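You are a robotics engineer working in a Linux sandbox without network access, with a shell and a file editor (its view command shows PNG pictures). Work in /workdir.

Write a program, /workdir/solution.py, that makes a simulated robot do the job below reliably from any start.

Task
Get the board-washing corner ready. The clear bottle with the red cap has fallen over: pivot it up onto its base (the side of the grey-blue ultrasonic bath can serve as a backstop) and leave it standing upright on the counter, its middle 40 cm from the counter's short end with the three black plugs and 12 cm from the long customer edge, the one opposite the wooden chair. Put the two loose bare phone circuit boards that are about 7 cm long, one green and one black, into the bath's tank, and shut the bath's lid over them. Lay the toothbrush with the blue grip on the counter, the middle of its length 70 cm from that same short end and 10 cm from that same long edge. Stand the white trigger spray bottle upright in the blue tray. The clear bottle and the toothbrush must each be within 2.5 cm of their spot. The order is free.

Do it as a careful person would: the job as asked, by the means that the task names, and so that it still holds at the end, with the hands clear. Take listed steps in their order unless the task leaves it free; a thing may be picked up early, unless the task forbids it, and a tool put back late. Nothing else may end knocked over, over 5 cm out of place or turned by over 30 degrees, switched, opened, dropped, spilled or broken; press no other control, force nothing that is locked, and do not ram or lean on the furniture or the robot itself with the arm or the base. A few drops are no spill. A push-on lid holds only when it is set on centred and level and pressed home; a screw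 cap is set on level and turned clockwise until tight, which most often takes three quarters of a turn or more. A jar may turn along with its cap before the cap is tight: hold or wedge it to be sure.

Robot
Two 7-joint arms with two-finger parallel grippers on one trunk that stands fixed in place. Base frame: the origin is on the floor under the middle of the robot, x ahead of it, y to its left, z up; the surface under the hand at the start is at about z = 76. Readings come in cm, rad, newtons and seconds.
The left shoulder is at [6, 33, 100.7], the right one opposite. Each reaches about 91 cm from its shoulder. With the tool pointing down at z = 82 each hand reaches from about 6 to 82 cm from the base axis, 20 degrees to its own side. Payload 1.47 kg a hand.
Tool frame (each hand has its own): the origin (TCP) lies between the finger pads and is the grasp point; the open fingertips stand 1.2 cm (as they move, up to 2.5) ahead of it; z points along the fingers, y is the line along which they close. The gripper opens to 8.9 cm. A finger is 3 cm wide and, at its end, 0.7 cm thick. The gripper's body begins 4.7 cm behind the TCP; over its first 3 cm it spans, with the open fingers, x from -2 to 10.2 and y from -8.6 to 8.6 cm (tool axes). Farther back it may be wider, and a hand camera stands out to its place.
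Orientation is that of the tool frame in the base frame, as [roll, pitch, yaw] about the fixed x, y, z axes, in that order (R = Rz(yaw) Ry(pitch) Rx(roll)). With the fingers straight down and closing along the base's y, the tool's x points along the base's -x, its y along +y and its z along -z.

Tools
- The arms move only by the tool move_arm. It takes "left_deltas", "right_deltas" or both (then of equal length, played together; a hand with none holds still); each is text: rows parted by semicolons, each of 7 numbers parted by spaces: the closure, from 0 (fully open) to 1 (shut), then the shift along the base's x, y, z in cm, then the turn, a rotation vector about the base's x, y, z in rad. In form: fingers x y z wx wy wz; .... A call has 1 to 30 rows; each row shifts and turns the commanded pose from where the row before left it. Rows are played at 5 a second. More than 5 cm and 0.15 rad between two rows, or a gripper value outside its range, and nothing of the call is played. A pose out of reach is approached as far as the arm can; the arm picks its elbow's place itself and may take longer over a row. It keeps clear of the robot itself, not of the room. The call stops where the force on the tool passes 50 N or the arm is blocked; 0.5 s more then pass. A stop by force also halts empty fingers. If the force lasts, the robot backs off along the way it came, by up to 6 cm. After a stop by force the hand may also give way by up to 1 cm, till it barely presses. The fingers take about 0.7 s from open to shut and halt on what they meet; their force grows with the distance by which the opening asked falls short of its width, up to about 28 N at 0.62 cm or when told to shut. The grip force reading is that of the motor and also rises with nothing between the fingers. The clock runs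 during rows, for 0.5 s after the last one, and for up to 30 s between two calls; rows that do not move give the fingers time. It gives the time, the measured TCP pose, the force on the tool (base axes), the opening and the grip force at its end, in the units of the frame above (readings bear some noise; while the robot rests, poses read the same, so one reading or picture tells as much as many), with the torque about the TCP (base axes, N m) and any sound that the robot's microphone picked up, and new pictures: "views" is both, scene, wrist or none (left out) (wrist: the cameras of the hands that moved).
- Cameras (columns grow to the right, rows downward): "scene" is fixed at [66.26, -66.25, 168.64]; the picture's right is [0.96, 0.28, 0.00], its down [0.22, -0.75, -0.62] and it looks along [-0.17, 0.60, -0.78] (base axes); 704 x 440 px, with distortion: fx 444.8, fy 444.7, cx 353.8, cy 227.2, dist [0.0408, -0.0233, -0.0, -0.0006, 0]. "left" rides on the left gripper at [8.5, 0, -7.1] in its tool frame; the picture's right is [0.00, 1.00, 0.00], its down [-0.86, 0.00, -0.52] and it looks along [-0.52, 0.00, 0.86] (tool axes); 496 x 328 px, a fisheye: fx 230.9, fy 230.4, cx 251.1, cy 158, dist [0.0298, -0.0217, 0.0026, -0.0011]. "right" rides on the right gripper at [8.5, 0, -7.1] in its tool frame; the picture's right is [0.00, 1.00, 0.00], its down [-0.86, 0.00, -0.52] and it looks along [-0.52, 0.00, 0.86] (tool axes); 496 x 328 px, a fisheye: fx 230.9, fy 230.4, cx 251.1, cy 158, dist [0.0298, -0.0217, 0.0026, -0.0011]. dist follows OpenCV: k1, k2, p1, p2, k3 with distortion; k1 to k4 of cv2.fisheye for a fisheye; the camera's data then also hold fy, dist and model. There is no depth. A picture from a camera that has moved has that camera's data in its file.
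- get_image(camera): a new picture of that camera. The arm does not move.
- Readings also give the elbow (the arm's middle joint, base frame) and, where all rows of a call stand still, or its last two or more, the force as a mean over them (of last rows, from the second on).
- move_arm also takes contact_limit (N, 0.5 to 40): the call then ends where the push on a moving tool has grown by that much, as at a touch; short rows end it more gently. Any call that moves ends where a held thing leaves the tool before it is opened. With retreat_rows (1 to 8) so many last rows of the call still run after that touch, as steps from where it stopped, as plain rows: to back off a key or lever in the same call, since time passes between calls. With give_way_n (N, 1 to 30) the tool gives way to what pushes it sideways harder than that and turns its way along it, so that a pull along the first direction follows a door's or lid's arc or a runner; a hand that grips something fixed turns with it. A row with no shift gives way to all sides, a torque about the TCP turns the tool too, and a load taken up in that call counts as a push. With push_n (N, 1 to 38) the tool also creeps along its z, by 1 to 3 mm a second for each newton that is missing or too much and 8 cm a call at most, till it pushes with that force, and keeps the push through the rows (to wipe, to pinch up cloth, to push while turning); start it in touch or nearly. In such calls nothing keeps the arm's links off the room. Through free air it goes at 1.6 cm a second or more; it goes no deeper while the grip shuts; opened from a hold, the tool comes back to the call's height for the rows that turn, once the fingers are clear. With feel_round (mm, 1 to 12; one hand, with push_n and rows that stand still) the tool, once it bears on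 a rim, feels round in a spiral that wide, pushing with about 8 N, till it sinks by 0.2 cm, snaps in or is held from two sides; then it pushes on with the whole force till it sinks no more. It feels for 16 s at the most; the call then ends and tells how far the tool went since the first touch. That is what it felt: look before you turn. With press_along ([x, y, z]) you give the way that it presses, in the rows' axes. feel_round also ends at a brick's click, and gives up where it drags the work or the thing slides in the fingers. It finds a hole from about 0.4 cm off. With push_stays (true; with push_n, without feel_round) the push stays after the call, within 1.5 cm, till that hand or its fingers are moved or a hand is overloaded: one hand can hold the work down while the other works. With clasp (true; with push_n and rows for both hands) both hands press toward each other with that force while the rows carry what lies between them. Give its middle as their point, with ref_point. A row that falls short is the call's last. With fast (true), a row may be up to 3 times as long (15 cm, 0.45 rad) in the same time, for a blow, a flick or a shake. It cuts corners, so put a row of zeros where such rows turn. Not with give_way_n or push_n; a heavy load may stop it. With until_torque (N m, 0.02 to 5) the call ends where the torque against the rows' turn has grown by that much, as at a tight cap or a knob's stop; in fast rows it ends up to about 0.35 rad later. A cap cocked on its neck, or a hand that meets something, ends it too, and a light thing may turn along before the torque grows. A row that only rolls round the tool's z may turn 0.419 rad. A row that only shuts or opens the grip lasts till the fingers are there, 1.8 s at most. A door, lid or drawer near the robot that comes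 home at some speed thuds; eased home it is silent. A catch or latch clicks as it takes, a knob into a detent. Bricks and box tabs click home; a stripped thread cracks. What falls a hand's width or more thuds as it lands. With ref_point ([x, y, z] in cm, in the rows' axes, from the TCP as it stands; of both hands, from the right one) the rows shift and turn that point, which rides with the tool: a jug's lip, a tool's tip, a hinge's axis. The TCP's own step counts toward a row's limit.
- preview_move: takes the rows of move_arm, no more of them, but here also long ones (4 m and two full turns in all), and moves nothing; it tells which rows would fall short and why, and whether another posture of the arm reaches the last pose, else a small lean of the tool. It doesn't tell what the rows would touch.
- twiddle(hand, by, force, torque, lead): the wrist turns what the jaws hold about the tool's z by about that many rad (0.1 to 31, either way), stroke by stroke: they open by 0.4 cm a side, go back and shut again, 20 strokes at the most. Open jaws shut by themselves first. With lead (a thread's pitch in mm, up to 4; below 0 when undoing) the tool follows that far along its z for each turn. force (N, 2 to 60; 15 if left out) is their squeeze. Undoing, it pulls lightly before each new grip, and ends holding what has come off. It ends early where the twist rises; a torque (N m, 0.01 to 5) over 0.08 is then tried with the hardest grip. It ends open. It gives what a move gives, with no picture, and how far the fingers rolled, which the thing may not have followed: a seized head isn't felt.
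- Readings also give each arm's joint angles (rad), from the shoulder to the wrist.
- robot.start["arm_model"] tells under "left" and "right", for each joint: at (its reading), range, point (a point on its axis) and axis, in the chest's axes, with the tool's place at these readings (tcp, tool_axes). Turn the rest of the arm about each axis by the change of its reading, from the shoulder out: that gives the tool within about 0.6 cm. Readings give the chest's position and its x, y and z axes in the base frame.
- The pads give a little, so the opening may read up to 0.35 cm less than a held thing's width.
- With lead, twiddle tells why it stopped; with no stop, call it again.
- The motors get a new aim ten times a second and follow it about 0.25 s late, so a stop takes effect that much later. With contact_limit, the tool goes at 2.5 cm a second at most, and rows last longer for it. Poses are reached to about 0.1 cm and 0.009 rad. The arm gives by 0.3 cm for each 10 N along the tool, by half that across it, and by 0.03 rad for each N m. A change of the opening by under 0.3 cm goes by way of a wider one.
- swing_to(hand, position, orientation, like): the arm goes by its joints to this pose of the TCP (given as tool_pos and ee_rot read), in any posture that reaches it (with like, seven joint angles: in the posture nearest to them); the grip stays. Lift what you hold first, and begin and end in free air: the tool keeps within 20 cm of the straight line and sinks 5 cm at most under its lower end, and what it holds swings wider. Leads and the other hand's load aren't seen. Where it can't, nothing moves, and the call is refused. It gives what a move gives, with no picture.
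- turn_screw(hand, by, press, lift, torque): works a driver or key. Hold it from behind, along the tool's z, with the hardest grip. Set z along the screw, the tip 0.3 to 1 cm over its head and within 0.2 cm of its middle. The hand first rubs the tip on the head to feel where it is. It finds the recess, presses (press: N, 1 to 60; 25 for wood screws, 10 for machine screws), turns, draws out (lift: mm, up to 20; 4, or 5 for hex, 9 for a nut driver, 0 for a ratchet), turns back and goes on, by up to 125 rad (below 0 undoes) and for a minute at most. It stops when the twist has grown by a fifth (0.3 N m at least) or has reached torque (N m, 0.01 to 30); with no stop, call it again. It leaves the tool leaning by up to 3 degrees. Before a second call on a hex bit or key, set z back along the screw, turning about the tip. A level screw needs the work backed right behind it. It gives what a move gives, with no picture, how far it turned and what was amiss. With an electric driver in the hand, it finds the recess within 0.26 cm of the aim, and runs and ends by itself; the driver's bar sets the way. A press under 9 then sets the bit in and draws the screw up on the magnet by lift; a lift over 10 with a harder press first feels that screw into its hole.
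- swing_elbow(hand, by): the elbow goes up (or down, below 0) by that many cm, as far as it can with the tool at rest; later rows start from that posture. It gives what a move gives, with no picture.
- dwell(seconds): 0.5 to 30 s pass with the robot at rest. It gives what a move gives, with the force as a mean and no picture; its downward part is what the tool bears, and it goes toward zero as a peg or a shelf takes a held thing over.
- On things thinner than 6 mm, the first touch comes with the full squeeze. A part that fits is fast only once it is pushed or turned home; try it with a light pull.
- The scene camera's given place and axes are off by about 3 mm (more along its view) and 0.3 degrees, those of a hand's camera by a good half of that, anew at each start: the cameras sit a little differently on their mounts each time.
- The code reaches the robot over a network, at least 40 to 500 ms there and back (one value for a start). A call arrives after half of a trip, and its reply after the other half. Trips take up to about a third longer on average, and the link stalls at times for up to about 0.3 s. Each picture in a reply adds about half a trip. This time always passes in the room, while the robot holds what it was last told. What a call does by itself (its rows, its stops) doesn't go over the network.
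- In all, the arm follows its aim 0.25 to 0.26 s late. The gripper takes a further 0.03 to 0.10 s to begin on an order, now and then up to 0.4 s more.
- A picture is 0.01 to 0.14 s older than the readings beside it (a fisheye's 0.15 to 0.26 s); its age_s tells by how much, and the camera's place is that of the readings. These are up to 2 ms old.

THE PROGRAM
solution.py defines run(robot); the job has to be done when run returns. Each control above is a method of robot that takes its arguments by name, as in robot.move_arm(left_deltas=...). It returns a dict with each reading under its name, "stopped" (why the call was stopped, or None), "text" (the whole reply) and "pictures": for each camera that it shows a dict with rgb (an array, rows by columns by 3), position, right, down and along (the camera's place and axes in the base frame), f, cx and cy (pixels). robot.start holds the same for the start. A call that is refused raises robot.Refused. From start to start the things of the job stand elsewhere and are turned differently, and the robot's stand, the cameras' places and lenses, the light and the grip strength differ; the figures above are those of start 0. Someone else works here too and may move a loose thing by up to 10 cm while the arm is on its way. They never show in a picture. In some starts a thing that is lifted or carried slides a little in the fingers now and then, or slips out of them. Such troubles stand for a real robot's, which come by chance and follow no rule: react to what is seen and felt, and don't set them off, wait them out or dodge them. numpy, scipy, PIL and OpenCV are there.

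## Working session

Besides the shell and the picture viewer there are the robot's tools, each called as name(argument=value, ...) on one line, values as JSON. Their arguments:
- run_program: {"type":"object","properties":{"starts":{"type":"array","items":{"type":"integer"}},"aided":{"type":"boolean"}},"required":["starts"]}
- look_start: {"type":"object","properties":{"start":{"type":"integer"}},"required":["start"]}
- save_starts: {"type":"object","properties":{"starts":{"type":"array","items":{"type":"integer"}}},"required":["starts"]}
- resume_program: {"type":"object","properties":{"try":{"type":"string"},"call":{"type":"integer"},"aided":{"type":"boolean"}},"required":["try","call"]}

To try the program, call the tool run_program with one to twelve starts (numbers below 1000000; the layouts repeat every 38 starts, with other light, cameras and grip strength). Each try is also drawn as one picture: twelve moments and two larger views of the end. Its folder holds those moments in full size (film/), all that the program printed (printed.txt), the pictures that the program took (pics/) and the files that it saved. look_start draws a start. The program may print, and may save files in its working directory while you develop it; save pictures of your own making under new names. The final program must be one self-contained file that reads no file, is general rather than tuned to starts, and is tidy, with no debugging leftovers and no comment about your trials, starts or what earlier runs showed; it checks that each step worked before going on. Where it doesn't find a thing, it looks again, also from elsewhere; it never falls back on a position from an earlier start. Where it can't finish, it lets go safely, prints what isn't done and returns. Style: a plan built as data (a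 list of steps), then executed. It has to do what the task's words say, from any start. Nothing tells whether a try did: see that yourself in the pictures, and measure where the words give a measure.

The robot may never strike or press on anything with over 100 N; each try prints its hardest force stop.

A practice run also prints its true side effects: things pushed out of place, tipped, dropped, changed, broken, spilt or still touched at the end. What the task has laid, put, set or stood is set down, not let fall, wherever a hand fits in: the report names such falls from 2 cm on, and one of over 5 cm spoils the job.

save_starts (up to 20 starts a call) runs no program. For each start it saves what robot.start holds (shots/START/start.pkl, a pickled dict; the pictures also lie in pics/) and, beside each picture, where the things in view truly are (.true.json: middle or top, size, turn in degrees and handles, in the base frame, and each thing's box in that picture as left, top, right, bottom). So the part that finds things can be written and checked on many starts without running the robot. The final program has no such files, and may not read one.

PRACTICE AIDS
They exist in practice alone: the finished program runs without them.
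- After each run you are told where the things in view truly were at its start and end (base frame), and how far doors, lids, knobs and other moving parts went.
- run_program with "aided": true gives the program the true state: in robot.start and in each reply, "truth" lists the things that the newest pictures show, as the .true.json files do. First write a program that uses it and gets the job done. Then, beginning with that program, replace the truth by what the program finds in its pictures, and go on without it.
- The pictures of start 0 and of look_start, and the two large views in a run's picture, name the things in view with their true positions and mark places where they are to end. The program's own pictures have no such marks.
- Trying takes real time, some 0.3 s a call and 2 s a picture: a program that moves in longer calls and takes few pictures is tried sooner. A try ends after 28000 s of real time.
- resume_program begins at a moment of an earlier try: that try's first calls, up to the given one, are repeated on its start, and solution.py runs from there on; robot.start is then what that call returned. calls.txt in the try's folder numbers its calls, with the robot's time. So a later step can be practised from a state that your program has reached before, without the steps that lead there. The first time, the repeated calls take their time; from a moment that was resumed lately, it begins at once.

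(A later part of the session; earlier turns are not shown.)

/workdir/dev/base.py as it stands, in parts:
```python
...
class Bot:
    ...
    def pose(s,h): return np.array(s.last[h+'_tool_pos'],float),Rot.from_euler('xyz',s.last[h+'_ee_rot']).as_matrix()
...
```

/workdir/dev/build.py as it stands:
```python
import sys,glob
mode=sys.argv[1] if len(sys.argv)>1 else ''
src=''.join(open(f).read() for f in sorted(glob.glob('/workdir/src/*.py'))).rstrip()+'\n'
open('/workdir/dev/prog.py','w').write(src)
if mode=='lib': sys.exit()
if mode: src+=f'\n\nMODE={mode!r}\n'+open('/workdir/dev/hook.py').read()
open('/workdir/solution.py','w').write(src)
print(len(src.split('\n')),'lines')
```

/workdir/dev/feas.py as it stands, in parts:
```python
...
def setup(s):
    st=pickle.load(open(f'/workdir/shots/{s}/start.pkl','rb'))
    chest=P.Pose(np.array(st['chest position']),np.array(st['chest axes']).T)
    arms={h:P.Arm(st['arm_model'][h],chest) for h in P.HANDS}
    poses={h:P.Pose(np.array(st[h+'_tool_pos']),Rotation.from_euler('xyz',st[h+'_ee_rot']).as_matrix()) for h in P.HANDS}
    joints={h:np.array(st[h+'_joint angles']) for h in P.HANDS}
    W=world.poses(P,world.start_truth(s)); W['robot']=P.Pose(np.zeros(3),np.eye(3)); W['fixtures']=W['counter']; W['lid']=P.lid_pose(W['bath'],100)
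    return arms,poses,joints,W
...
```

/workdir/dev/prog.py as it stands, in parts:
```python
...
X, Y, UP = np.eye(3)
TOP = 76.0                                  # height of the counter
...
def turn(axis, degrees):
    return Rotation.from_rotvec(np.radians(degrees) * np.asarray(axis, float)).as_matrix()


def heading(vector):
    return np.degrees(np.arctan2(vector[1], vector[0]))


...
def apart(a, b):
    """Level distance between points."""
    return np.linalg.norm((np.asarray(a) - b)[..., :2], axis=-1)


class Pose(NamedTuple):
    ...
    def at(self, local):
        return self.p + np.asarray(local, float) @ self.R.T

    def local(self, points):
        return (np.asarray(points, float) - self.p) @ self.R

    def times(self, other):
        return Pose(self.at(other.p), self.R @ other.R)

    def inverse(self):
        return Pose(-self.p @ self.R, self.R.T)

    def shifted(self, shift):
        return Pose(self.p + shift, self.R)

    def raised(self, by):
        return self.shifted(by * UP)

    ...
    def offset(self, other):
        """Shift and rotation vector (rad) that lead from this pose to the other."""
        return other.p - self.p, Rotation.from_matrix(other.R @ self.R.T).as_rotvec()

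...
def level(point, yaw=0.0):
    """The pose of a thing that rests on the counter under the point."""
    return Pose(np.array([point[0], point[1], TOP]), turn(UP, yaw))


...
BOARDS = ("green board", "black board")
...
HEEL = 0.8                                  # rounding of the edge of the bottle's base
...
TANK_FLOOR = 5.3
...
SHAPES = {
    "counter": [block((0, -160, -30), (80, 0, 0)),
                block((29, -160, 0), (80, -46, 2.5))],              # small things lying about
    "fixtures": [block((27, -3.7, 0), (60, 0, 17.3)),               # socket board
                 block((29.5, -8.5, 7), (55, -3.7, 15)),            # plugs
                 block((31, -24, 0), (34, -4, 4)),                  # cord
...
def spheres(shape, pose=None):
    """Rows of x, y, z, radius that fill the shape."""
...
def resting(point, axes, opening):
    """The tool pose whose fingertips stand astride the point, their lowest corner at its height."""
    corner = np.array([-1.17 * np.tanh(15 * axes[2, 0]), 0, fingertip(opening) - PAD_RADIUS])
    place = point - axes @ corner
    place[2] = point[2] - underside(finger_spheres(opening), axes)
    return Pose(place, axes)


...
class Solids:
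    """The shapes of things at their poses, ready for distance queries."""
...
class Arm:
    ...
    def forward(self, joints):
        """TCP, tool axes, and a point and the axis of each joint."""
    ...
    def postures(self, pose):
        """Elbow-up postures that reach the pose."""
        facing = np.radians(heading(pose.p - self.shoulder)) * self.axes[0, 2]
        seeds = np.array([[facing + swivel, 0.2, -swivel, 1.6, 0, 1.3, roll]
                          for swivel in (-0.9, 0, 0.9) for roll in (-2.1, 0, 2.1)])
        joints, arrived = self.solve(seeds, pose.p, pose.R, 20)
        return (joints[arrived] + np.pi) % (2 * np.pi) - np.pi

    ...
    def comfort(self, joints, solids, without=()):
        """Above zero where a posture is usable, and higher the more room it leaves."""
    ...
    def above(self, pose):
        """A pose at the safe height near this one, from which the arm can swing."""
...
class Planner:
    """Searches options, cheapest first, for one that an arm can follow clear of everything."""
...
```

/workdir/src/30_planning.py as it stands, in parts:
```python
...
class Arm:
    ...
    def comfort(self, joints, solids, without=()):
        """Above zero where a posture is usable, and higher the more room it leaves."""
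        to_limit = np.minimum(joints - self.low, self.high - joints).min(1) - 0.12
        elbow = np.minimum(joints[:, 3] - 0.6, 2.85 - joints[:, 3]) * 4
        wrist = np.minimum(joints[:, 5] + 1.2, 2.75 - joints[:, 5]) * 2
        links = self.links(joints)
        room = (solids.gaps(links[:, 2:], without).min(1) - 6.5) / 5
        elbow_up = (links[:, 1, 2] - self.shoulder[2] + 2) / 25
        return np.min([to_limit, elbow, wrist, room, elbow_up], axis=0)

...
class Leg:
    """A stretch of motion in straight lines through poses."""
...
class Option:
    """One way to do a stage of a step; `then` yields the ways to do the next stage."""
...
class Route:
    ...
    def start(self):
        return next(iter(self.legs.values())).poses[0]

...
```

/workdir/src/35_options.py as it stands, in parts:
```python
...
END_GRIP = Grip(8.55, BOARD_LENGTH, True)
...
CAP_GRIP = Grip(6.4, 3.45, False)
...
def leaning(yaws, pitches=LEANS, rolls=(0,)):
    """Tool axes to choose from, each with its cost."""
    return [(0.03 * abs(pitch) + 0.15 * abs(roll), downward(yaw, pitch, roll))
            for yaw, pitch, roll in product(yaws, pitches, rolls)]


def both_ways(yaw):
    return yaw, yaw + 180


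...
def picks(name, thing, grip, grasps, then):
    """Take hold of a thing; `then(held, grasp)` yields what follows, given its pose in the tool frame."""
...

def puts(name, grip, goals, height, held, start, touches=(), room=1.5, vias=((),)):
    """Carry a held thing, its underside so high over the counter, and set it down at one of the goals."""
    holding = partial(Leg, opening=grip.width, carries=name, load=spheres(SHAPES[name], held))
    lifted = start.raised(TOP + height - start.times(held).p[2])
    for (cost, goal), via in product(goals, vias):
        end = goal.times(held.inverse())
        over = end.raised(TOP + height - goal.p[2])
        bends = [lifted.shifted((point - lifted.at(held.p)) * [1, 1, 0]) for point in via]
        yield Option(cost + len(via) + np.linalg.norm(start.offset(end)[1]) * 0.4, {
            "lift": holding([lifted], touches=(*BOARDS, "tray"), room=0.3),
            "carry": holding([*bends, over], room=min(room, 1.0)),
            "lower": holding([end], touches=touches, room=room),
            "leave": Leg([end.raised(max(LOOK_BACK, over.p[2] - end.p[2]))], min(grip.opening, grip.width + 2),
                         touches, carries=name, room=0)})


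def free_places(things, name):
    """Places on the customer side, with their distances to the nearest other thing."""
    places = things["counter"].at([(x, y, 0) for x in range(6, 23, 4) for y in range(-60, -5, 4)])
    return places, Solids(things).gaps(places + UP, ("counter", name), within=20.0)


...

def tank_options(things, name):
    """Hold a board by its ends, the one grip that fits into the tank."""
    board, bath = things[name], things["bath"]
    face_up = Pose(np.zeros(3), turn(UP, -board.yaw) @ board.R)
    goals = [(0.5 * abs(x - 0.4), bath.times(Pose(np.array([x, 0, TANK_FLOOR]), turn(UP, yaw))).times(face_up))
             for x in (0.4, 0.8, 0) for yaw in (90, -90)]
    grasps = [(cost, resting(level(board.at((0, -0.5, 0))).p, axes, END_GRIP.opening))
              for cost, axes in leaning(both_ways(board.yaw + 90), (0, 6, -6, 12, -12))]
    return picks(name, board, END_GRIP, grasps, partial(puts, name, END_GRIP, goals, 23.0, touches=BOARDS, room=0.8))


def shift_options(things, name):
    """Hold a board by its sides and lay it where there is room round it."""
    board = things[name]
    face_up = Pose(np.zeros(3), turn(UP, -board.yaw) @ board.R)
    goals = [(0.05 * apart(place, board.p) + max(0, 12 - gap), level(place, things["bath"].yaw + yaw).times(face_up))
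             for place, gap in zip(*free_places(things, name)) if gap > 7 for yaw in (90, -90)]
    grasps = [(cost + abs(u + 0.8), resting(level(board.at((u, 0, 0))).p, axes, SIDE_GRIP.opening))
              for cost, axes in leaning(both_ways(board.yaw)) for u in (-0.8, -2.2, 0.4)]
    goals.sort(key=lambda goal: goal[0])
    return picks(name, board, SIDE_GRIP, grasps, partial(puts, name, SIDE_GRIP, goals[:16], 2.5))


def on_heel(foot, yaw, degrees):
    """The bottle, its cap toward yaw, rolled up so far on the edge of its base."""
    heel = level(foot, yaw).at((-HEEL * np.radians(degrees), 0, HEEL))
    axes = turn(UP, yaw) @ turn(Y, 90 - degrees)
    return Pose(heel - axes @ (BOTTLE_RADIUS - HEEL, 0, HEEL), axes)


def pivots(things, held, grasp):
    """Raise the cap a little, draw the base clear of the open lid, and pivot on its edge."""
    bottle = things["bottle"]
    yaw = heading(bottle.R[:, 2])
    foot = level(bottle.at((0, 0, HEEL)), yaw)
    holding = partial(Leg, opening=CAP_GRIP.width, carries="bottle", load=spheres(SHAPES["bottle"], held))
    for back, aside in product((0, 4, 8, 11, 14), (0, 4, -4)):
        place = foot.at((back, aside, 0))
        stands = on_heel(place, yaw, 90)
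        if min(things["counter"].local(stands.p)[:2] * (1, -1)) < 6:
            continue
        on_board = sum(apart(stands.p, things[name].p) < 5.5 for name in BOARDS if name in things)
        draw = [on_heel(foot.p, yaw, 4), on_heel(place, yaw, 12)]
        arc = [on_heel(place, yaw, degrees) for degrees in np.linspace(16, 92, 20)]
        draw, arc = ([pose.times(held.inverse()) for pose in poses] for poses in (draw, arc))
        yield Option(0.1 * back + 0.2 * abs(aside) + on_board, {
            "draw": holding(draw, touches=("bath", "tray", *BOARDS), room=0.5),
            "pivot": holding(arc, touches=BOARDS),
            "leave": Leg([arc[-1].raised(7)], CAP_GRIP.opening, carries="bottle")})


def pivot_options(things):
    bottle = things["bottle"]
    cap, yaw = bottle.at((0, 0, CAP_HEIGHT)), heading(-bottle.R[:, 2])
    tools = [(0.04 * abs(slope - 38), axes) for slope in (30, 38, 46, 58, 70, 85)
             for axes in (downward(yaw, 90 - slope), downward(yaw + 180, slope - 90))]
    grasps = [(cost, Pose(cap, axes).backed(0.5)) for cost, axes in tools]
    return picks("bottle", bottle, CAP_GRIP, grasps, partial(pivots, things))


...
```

```bash
cd /workdir && export OMP_NUM_THREADS=1 OPENBLAS_NUM_THREADS=1; python3 - <<'E'
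import sys; sys.path.insert(0,'/workdir/dev')
from dbg import *
arms,poses,joints,W=setup(10); pl=P.Planner(arms,poses,joints,P.Solids(W)); a=arms['left']
for q4 in (0,.2,.3,.4,.5,.6,.7,.8,1,2.4,2.6,2.8,2.9,3,3.1):
    q=a.zero.copy(); q[3]=q4; print(q4,np.linalg.norm(a.forward(q[None])[2][0,4]-a.shoulder).round(1),end=' | ')
print(a.span,a.wrist)
print(W['bottle'])
o=sorted(P.pivot_options(W),key=lambda o:o.cost)[0]
look=o.legs['look'].poses[0]; hi=a.above(look); Q=a.postures(hi); print(Q, a.comfort(Q,pl.solids))
Q=a.postures(look); print(Q, a.comfort(Q,pl.solids))
Q=a.postures(o.legs['reach'].poses[0]); print(Q, a.comfort(Q,pl.solids))
E
cat runs/007_start10/calls.txt | cut -c1-200 | head -40; grep -n "q \[" runs/00[4-7]*/printed.txt | cut -c1-260 | head -30
```

```text
0 63.6 | 0.2 64.6 | 0.3 64.8 | 0.4 64.9 | 0.5 64.8 | 0.6 64.6 | 0.7 64.1 | 0.8 63.6 | 1 62.0 | 2.4 35.3 | 2.6 29.8 | 2.8 24.0 | 2.9 21.1 | 3 18.1 | 3.1 15.1 | 64.87378035170394 [  5.43   5.32 -24.67]
Pose(p=array([72.65, 24.9 , 79.31]), R=array([[ 0.01, -0.  , -1.  ],
       [-0.  , -1.  ,  0.  ],
       [-1.  ,  0.  , -0.01]]))
[[-1.   -0.91  0.74  2.14  0.73  1.34 -0.39]
 [-0.76 -0.77  0.66  2.16  0.54  1.22 -0.24]
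 [-0.46 -0.64  0.5   2.18  0.32  1.13 -0.06]
 [-0.02 -0.56  0.2   2.19  0.04  1.08  0.16]
 [ 0.21 -0.54  0.03  2.19 -0.09  1.08  0.26]
 [ 0.36 -0.54 -0.08  2.19 -0.17  1.09  0.33]
 [ 0.82 -0.6  -0.4   2.17 -0.43  1.17  0.54]
 [ 1.16 -0.71 -0.59  2.15 -0.64  1.28  0.7 ]
 [ 1.35 -0.8  -0.68  2.13 -0.77  1.38  0.8 ]] [0.9  0.88 0.86 0.85 0.85 0.85 0.87 0.89 0.9 ]
[[-1.   -0.6   1.49  2.68  2.95  0.27 -2.22]
 [ 0.06  0.21  0.42  2.96  0.52 -0.95 -0.09]
 [-1.48 -0.57  1.79  3.   -0.12 -0.84  0.72]
 [ 1.51  0.36 -1.12  3.    0.14 -0.84  0.42]
 [-1.59 -0.4   1.97  3.    0.1  -0.83  0.47]
 [ 0.11 -0.15  0.11  2.72 -2.66  0.36  2.84]
 [ 0.38  0.19  0.09  2.97  0.47 -0.93 -0.01]
 [ 1.   -0.24 -0.83  2.76 -2.53  0.45  2.56]
 [ 1.13 -0.28 -0.96  2.77 -2.5   0.49  2.49]] [-0.01 -0.43 -0.59 -0.59 -0.59  0.1  -0.46  0.28  0.27]
[[ 0.41  0.22 -0.2   2.48 -2.82  0.47  3.02]
 [-0.45  0.77  0.83  2.63  0.52 -1.17 -0.55]
 [-1.75 -1.18  1.9   2.67 -0.4  -1.03  1.34]
 [ 0.8   0.26 -0.56  2.47 -2.88  0.44 -3.11]
 [ 0.13  0.54  0.22  2.68  0.37 -1.01 -0.1 ]
 [ 0.11  0.22  0.09  2.49 -2.78  0.49  2.93]
 [ 2.7  -0.77 -2.31  2.63  0.52 -1.17 -0.55]
 [ 1.1   0.74 -0.85  2.71 -0.06 -0.92  0.69]
 [ 0.79  0.26 -0.55  2.47 -2.88  0.44 -3.12]] [-0.09  0.06  0.34 -0.18  0.36  0.01  0.06  0.33 -0.18]
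1 4.0 s swing_to
2 5.8 s move_arm
3 8.2 s move_arm
4 9.5 s move_arm
5 11.2 s move_arm
6 13.2 s move_arm
7 14.8 s move_arm
8 17.8 s move_arm
9 21.3 s move_arm
10 23.0 s move_arm
11 24.6 s move_arm
12 27.3 s move_arm
13 30.8 s swing_to
14 32.5 s move_arm
15 33.9 s move_arm
16 37.6 s move_arm
17 39.6 s move_arm
18 42.2 s move_arm
19 43.5 s move_arm
20 46.8 s move_arm
21 49.9 s move_arm
22 50.8 s move_arm
23 51.8 s move_arm
24 53.2 s move_arm
25 56.5 s move_arm
26 58.1 s move_arm
27 58.9 s move_arm
28 60.2 s move_arm
29 62.3 s move_arm
30 63.3 s move_arm
31 65.3 s move_arm
32 68.0 s move_arm
33 72.3 s move_arm
34 74.0 s move_arm
35 76.3 s move_arm
36 77.8 s move_arm
37 78.8 s move_arm
38 80.8 s move_arm
39 82.0 s move_arm
40 83.2 s move_arm
runs/005_start0/printed.txt:1:swing t 6.7 [43.74, -43.38, 112.99] [-3.14, -0.002, -2.18] F [-0.9, -0.5, -0.8] T [0.0, -0.05, -0.02] w 8.91 0.0 q [-1.843, -0.803, 0.953, 1.803, 0.648, 1.817, 1.295]
runs/005_start0/printed.txt:2:grip t 11.6 [43.78, -43.45, 101.83] [-3.14, -0.002, -2.18] F [-0.5, 0.4, -0.4] T [-0.02, -0.04, 0.02] w 2.4 28.4 q [-1.782, -0.925, 1.058, 2.128, 0.768, 1.583, 1.23]
runs/005_start0/printed.txt:3:lift t 14.8 [43.74, -43.39, 105.03] [-3.14, -0.002, -2.18] F [0.2, -1.0, -8.2] T [0.03, -0.03, -0.03] w 2.4 28.2 q [-1.784, -0.89, 1.014, 2.047, 0.721, 1.644, 1.253]
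runs/005_start0/printed.txt:6:carry t 20.9 [57.03, -12.28, 105.04] [3.137, 0.004, -1.576] F [0.0, -0.5, -8.5] T [0.0, 0.0, -0.02] w 2.4 27.9 q [-1.796, -0.913, 1.464, 1.412, 0.93, 1.758, 1.414]
runs/005_start0/printed.txt:9:down t 23.3 [57.14, -11.92, 102.23] [3.138, 0.002, -1.576] F [0.5, 0.5, -5.3] T [-0.03, -0.06, 0.03] w 2.4 28.1 q [-1.768, -0.944, 1.482, 1.48, 0.951, 1.7, 1.4]
runs/005_start0/printed.txt:11:swing t 35.9 [36.95, 18.22, 92.01] [3.141, -0.874, -0.003] F [-0.4, -0.7, 0.6] T [0.02, 0.03, 0.01] w 8.86 0.2 q [-0.504, -1.028, 0.834, 2.883, -1.803, -0.424, 2.389]
runs/005_start0/printed.txt:12: t 38.8 [37.01, 18.04, 83.94] [3.14, -0.875, 0.004] F [-0.2, -0.6, -1.5] T [0.01, -0.03, -0.04] w 5.82 0.1 q [0.042, -0.386, 0.565, 2.916, -2.121, 0.333, 2.69]
runs/005_start0/printed.txt:13:grip t 44.7 [42.72, 18.4, 79.25] [-3.142, -0.873, 0.003] F [-0.1, -0.4, 0.6] T [-0.01, 0.0, 0.0] w 3.45 27.9 q [-0.012, 0.03, 0.508, 2.751, -2.388, 0.581, 2.801]
runs/005_start0/printed.txt:16:10 t 47.4 [43.44, 18.24, 83.01] [3.14, -0.695, 0.0] F [-0.1, 0.6, -1.4] T [-0.02, 0.24, 0.02] w 3.45 28.0 q [-0.093, -0.094, 0.438, 2.667, -2.066, 0.211, 2.368]
runs/005_start0/printed.txt:20:20 t 50.2 [41.15, 18.1, 85.91] [-3.135, -0.525, -0.007] F [0.3, -0.3, -0.4] T [0.0, 0.09, 0.01] w 3.45 27.2 q [0.113, -0.3, 0.246, 2.85, -0.881, 0.143, 1.21]
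runs/005_start0/printed.txt:24:30 t 52.9 [39.15, 18.19, 88.84] [3.14, -0.342, 0.0] F [0.3, -0.2, -1.4] T [0.01, 0.27, -0.02] w 3.45 27.6 q [0.51, -0.433, -0.052, 2.805, -0.37, 0.487, 0.761]
runs/005_start0/printed.txt:28:45 t 56.0 [40.9, 18.18, 92.39] [-3.138, -0.091, 0.005] F [-0.1, 0.1, -3.5] T [0.0, 0.22, 0.02] w 3.45 27.1 q [0.606, -0.314, -0.18, 2.506, -0.126, 0.869, 0.517]
runs/005_start0/printed.txt:32:60 t 59.1 [45.64, 18.21, 94.83] [3.135, 0.169, -0.003] F [0.0, -0.7, -3.0] T [0.0, 0.2, -0.05] w 3.45 27.5 q [0.597, -0.01, -0.269, 2.084, 0.061, 1.229, 0.3]
runs/005_start0/printed.txt:36:75 t 62.2 [50.65, 18.25, 95.79] [-3.14, 0.438, 0.003] F [-0.1, 0.0, -2.4] T [-0.02, 0.08, 0.03] w 3.45 27.4 q [0.497, 0.379, -0.29, 1.566, 0.192, 1.646, 0.18]
runs/005_start0/printed.txt:40:90 t 65.2 [55.8, 18.23, 95.63] [3.138, 0.701, -0.002] F [0.1, 0.0, -2.5] T [0.0, -0.01, -0.01] w 3.45 27.8 q [0.293, 0.953, -0.223, 0.684, 0.307, 2.21, 0.19]
runs/005_start0/printed.txt:44:lift t 68.1 [55.7, 18.13, 97.64] [3.138, 0.701, -0.002] F [-0.4, -0.2, -2.6] T [0.04, 0.03, 0.01] w 3.45 27.3 q [0.267, 1.005, -0.204, 0.527, 0.319, 2.307, 0.225]
runs/005_start0/printed.txt:48:down t 72.2 [53.25, 12.27, 95.54] [3.138, 0.701, -0.002] F [0.3, -0.2, -2.4] T [0.01, -0.01, -0.02] w 3.45 27.0 q [0.426, 0.867, -0.267, 0.846, 0.379, 2.131, 0.265]
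runs/006_start0/printed.txt:1:swing t 5.4 [44.3, 39.21, 99.93] [-3.14, 0.002, 0.0] F [0.6, -0.7, -0.3] T [0.01, -0.04, -0.02] w 8.86 0.1 q [-0.079, -0.293, -0.073, 2.246, -0.024, 1.189, -0.138]
runs/007_start10/printed.txt:1: t 4.0 [59.99, -14.94, 109.98] [3.138, -0.454, -0.138] F [-0.7, 0.2, -1.3] T [-0.05, 0.01, -0.01] w 8.87 0.1 q [-1.297, -0.417, 1.468, 1.799, 0.297, 0.963, 0.272]
runs/007_start10/printed.txt:3:touch t 11.2 [81.07, -12.14, 79.33] [3.138, -0.454, -0.138] F [0.2, -0.4, 0.0] T [0.0, 0.0, -0.01] w 3.16 0.1 q [-2.412, -1.229, 2.346, 1.037, 0.728, 0.714, 0.192]
```

```bash
cd /workdir && python3 - <<'E'
p='src/35_options.py'; s=open(p).read()
a=s.index("def puts("); b=s.index("def free_places")
s=s[:a]+'''def holding(name, grip, held):
    return partial(Leg, opening=grip.width, carries=name, load=spheres(SHAPES[name], held))


def puts(name, grip, goals, height, held, start, touches=(), room=1.5, vias=((),)):
    """Carry a held thing, its underside so high over the counter, and set it down at one of the goals."""
    laden = holding(name, grip, held)
    lifted = start.raised(TOP + height - start.times(held).p[2])
    for (cost, goal), via in product(goals, vias):
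        end = goal.times(held.inverse())
        bends = [lifted.shifted((point - lifted.at(held.p)) * [1, 1, 0]) for point in via]
        yield Option(cost + len(via) + 0.4 * np.linalg.norm(start.offset(end)[1]), {
            "lift": laden([lifted], touches=(*BOARDS, "tray"), room=0.3),
            "carry": laden([*bends, end.raised(TOP + height - goal.p[2])], room=min(room, 1.0)),
            "lower": laden([end], touches=touches, room=room),
            "leave": Leg([end.raised(6)], grip.opening, touches, carries=name, room=0)})


'''+s[b:]
a=s.index("def tank_options("); b=s.index("def shift_options")
s=s[:a]+'''def face_up(board):
    """The turn that tells which face of a board lies up."""
    return Pose(np.zeros(3), turn(UP, -board.yaw) @ board.R)


def tank_puts(things, name, held, start):
    """Carry a board over the open lid, leaning the hand as far as the reach needs, and down into the tank."""
    bath, laden = things["bath"], holding(name, END_GRIP, held)
    lifted = start.raised(23)
    for (tilt, lean), x, yaw in product(((0, 0), (0, 14), (4, 18), (8, 22)), (0.4, 0.8), (90, -90)):
        goal = Pose(np.array([x, 0, TANK_FLOOR + 0.04 * tilt]), turn(Y, -tilt) @ turn(UP, yaw))
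        end = bath.times(goal).times(face_up(things[name])).times(held.inverse())
        over, inside = (Pose(end.p + height * UP, turn(bath.R[:, 1], -degrees) @ end.R)
                        for height, degrees in ((18.5, lean - tilt), (6, (lean - tilt) / 5)))
        yield Option(0.05 * lean + 0.5 * x + 0.4 * np.linalg.norm(start.offset(end)[1]), {
            "lift": laden([lifted], touches=BOARDS, room=0.3),
            "carry": laden([over]),
            "lower": laden([inside, end], touches=BOARDS, room=0.8),
            "leave": Leg([inside, over], END_GRIP.opening, BOARDS, room=0)})


def tank_options(things, name):
    """Hold a board by its ends, the one grip that fits into the tank."""
    board = things[name]
    grasps = [(cost + 0.1 * abs(axes[2, 0]) * 57, resting(level(board.at((0, -0.5, 0))).p, axes, END_GRIP.opening))
              for cost, axes in leaning(both_ways(board.yaw + 90), (0, 7, -7))]
    return picks(name, board, END_GRIP, grasps, partial(tank_puts, things, name))


'''+s[b:]
s=s.replace('''    face_up = Pose(np.zeros(3), turn(UP, -board.yaw) @ board.R)
    goals = [(0.05 * apart(place, board.p) + max(0, 12 - gap), level(place, things["bath"].yaw + yaw).times(face_up))
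''','''    goals = [(0.05 * apart(place, board.p) + max(0, 12 - gap),
              level(place, things["bath"].yaw + yaw).times(face_up(board)))
''')
s=s.replace("(cost + 0.1 * abs(axes[2, 0]) * 57, resting","(4 * cost, resting")
a=s.index("def pivots("); b=s.index("def pivot_options")
s=s[:a]+'''def pivots(things, held, grasp):
    """Raise the cap a little, draw the base clear of the open lid, and pivot the bottle on its edge.

    The bottle may also turn about that edge on its way up, which keeps the wrist within reach.
    """
    bottle, laden = things["bottle"], holding("bottle", CAP_GRIP, held)
    yaw = heading(bottle.R[:, 2])
    foot = level(bottle.at((0, 0, HEEL)), yaw)
    for back, aside, spin in product((0, 4, 8, 11), (0, 4, -4), (0, 50, -50, 90, -90)):
        place = foot.at((back, aside, 0))
        draw = [on_heel(foot.p, yaw, 4), on_heel(place, yaw, 12)]
        arc = [on_heel(place, yaw + spin * part ** 2, 12 + 80 * part) for part in np.linspace(0, 1, 21)[1:]]
        if min(things["counter"].local(arc[-1].p)[:2] * (1, -1)) < 6:
            continue
        on_board = sum(apart(arc[-1].p, things[name].p) < 5.5 for name in BOARDS if name in things)
        draw, arc = ([pose.times(held.inverse()) for pose in poses] for poses in (draw, arc))
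        yield Option(0.1 * back + 0.2 * abs(aside) + 0.01 * abs(spin) + on_board, {
            "draw": laden(draw, touches=("bath", "tray", *BOARDS), room=0.5),
            "pivot": laden(arc, touches=BOARDS),
            "leave": Leg([arc[-1].raised(7)], CAP_GRIP.opening, carries="bottle")})


'''+s[b:]
s=s.replace("(0.04 * abs(slope - 38), axes) for slope in (30, 38, 46, 58, 70, 85)","(0.03 * abs(slope - 55), axes) for slope in (42, 55, 66, 77, 88)")
open(p,'w').write(s)
p='src/30_planning.py'; s=open(p).read()
s=s.replace("np.minimum(joints[:, 3] - 0.6, 2.85 - joints[:, 3]) * 4","np.minimum(joints[:, 3] - 0.62, 2.9 - joints[:, 3]) * 4")
open(p,'w').write(s)
E
export OMP_NUM_THREADS=1 OPENBLAS_NUM_THREADS=1; python3 dev/build.py lib; timeout 570 python3 dev/feas.py
```

```text
0 [35. 52.] br:R00 c0.6(0) g:L00 c0.1(0) pv:L34 c0.2(0) lid:L29 c0.7(0) sp:L00 c0.9(0) spr:R00 c0.9(0) missing ['black board']
1 [40. 47.] br:R15 c0.4(0) g:L00 c0.1(0) b:L00 c0.1(0) pv:L34 c0.3(0) lid:L29 c0.8(0) sp:L00 c1.0(0) missing ['tray']
2 [35. 47.] br:R00 c0.5(0) g:L00 c0.2(0) b:L00 c0.2(0) pv:L34 c0.2(0) lid:L29 c0.7(0) sp:L00 c1.0(0) spr:R00 c0.9(0) missing []
3 [25. 57.] br:R00 c0.4(0) g:L00 c0.1(0) b:--(0) pv:R34 c0.8(0) as:L00 c0.7(0) b:L00 c0.1(0) lid:L29 c0.4(0) sp:L00 c0.6(0) spr:R00 c0.8(0) missing []
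4 [40. 52.] br:R15 c0.4(0) g:L00 c0.1(0) b:L00 c0.1(0) pv:L34 c0.2(0) lid:L29 c0.8(0) sp:L00 c1.0(0) spr:R00 c0.9(0) missing []
5 [35. 52.] br:R00 c0.6(0) g:--(0) b:L00 c0.1(0) pv:L35 c0.0(0) as:L00 c1.0(0) g:L00 c0.2(0) lid:L29 c0.7(0) sp:L00 c0.9(0) missing ['tray']
6 [35. 47.] br:R00 c0.5(0) g:--(0) b:L00 c0.2(0) pv:L34 c0.2(0) as:L00 c1.0(0) g:--(0) sh:--(1) g:--(0) sh:--(1) BOARDFAIL lid:L29 c0.7(0) sp:L00 c0.4(0) spr:R00 c0.9(0) missing []
7 [40. 47.] br:R15 c0.4(0) g:--(0) b:L00 c0.1(0) pv:L34 c0.4(0) as:L00 c1.0(0) g:L00 c0.1(0) lid:L29 c0.9(0) sp:L00 c1.0(0) missing ['tray']
8 [30. 52.] br:R00 c0.4(0) g:L00 c0.2(0) b:L00 c0.1(0) pv:R34 c0.8(0) lid:L29 c0.6(0) sp:L00 c0.8(0) spr:R00 c0.4(0) missing []
9 [35. 57.] br:R00 c0.5(0) g:--(0) b:L00 c0.1(0) pv:L34 c0.2(0) as:L00 c0.9(0) g:--(0) sh:L29 c0.7(0) g:--(1) g:--(1) sh:L00 c0.7(0) g:--(1) BOARDFAIL lid:L29 c0.6(0) sp:L00 c0.9(0) spr:R00 c0.9(0) missing []
10 [45. 57.] br:R30 c0.1(0) g:--(0) b:--(0) pv:L34 c0.2(0) as:L00 c1.0(0) g:--(0) sh:L29 c0.7(0) g:--(0) b:--(1) sh:L00 c1.0(0) b:--(0) g:--(0) sh:L00 c1.0(0) g:--(0) b:--(1) sh:L00 c1.0(0) b:--(1) BOARDFAIL lid:L29 c0.8(0) sp:L00 c1.0(0) missing ['tray']
11 [30. 62.] br:R00 c0.6(0) g:--(0) b:L00 c0.2(0) pv:L01 c0.3(1) as:L00 c0.4(0) g:--(0) sh:L14 c0.2(0) g:L00 c0.2(0) lid:L29 c0.5(0) sp:L00 c0.6(0) spr:R00 c0.9(0) missing []
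12 [40. 57.] br:R29 c0.4(1) g:L00 c0.1(0) b:--(0) pv:L34 c0.1(0) as:L00 c1.0(0) b:--(0) sh:--(0) b:--(0) sh:--(0) BOARDFAIL lid:L29 c0.8(0) sp:L00 c1.0(0) spr:R00 c0.8(0) missing []
13 [35. 52.] br:R00 c0.6(0) g:L00 c0.2(0) b:--(0) pv:L34 c0.0(0) as:L00 c0.9(0) b:--(0) sh:L15 c0.4(0) b:L00 c0.2(0) lid:L29 c0.7(0) sp:L00 c0.9(0) spr:R00 c1.0(0) missing []
14 [35. 52.] br:R00 c0.6(0) g:--(0) b:L00 c0.1(0) pv:L35 c0.0(0) as:L00 c1.0(0) g:--(0) sh:--(0) g:--(0) sh:--(0) BOARDFAIL lid:L29 c0.7(0) sp:L00 c0.9(0) missing ['tray']
15 [35. 57.] br:R00 c0.5(0) g:L00 c0.2(0) b:--(0) pv:L34 c0.0(1) as:L00 c1.0(0) b:L00 c0.1(0) lid:L29 c0.6(0) sp:L00 c0.9(0) spr:R00 c1.0(0) missing []
16 [40. 52.] br:R15 c0.4(0) g:L00 c0.1(0) b:L00 c0.1(0) pv:L34 c0.2(0) lid:L29 c0.8(0) sp:L00 c1.0(0) missing ['tray']
17 [35. 52.] br:R00 c0.6(0) g:L00 c0.2(0) b:L00 c0.1(0) pv:L34 c0.1(0) lid:--(0) sp:L00 c0.9(0) spr:R00 c0.9(0) missing []
18 [40. 52.] br:R15 c0.4(0) g:L00 c0.1(0) b:--(0) pv:L34 c0.2(0) as:L00 c1.0(0) b:--(0) sh:L00 c0.9(0) b:L00 c0.1(0) lid:L29 c0.8(0) sp:L00 c1.0(0) missing ['tray']
19 [40. 52.] br:R15 c0.4(0) g:L00 c0.1(0) b:L00 c0.1(0) pv:L34 c0.2(0) lid:L29 c0.8(0) sp:L00 c1.0(0) missing ['tray']
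20 [40. 52.] br:R15 c0.4(0) g:--(0) b:L00 c0.1(0) pv:L34 c0.3(0) as:L00 c1.0(0) g:--(0) sh:L29 c0.5(0) g:--(0) g:--(0) sh:L00 c0.9(0) g:--(0) BOARDFAIL lid:L29 c0.8(0) sp:L00 c1.0(0) spr:R00 c0.3(0) missing []
21 [40. 52.] br:R15 c0.4(0) g:L00 c0.1(0) b:L00 c0.1(0) pv:L34 c0.2(0) lid:L29 c0.8(0) sp:L00 c1.0(0) missing ['tray']
22 [40. 47.] br:R15 c0.4(0) g:L00 c0.1(0) b:--(0) pv:L34 c0.3(0) as:L00 c1.0(0) b:--(0) sh:L15 c0.8(0) b:L00 c0.1(0) lid:L29 c0.9(0) sp:L00 c1.0(0) missing ['tray']
23 [35. 52.] br:R00 c0.6(0) g:--(0) b:--(0) pv:L34 c0.0(0) as:L00 c1.0(0) g:L00 c0.1(0) b:L07 c0.1(0) lid:L29 c0.7(0) sp:L00 c0.9(0) spr:R00 c0.2(0) missing []
24 [35. 52.] br:R00 c0.6(0) g:L00 c0.1(0) b:L00 c0.1(0) pv:L34 c0.1(0) lid:--(0) sp:L00 c0.9(0) spr:R00 c0.2(0) missing []
25 [40. 57.] br:R29 c0.4(1) g:L00 c0.2(0) b:--(0) pv:L35 c0.2(0) as:L00 c0.9(0) b:--(0) sh:--(0) b:--(0) sh:--(0) BOARDFAIL lid:L29 c0.8(0) sp:L00 c0.8(0) spr:R00 c0.8(0) missing []
26 [30. 52.] br:R00 c0.4(0) g:L00 c0.2(0) b:--(0) pv:R34 c0.8(0) as:L00 c0.4(0) b:L00 c0.1(0) lid:L29 c0.6(0) sp:R00 c1.0(0) spr:R00 c0.7(0) missing []
27 [40. 52.] br:R15 c0.4(0) g:L00 c0.1(0) b:--(0) pv:L34 c0.2(0) as:L00 c1.0(0) b:--(0) sh:L29 c0.9(0) b:L00 c0.1(0) lid:L29 c0.8(0) sp:L00 c1.0(0) missing ['tray']
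28 [35. 52.] br:R00 c0.6(0) g:L00 c0.2(0) b:L07 c0.3(0) pv:L34 c0.1(0) lid:--(0) sp:L00 c0.9(0) spr:R00 c1.0(0) missing []
29 [40. 52.] br:R15 c0.4(0) g:--(0) b:--(0) pv:L34 c0.2(0) as:L00 c1.0(0) g:L00 c0.1(0) b:--(0) sh:L29 c0.9(0) b:L00 c0.1(0) lid:L29 c0.8(0) sp:L00 c1.0(0) missing ['tray']
30 [40. 52.] br:R15 c0.4(0) g:--(0) b:L00 c0.1(0) pv:L35 c0.3(0) as:L00 c1.0(0) g:--(0) sh:L14 c0.6(0) g:L07 c0.3(0) lid:L29 c0.8(0) sp:L00 c1.0(0) spr:R00 c0.6(0) missing []
31 [40. 52.] br:R15 c0.4(0) g:L00 c0.2(0) b:--(0) pv:L34 c0.3(0) as:L00 c1.0(0) b:--(0) sh:L29 c0.4(0) b:--(0) b:--(0) sh:L00 c0.9(0) b:--(0) BOARDFAIL lid:L29 c0.8(0) sp:L00 c1.0(0) missing ['tray']
32 [68.52970773  4.90737726] br:R00 c0.0(0) g:R00 c0.4(0) b:R00 c0.3(0) pv:R34 c0.5(0) lid:R29 c0.9(0) sp:R00 c0.8(0) spr:R00 c0.8(0) missing []
33 [40. 52.] br:R15 c0.4(0) g:L07 c0.3(0) b:L00 c0.1(0) pv:L34 c0.2(0) lid:L29 c0.8(0) sp:L00 c1.0(0) missing ['tray']
34 [35. 52.] br:R00 c0.6(0) g:--(0) b:L00 c0.1(0) pv:L34 c0.1(1) as:L00 c1.0(0) g:L00 c0.2(0) lid:L29 c0.7(0) sp:L00 c0.9(0) spr:R00 c1.0(0) missing []
35 [40. 47.] br:R16 c0.1(0) g:--(0) b:L00 c0.1(0) pv:L34 c0.3(0) as:L00 c1.0(0) g:--(0) sh:L29 c0.9(0) g:L00 c0.1(0) lid:L29 c0.9(0) sp:L00 c1.0(0) spr:R00 c0.8(0) missing []
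36 [40. 57.] br:R29 c0.4(0) g:L00 c0.1(0) b:L00 c0.2(0) pv:L34 c0.1(0) lid:L29 c0.8(0) sp:L00 c1.0(0) spr:R00 c0.7(0) missing []
37 [40. 52.] br:R15 c0.4(0) g:L00 c0.1(0) b:L00 c0.2(0) pv:L34 c0.2(0) lid:L29 c0.8(0) sp:L00 c1.0(0) spr:R00 c0.6(0) missing []
```

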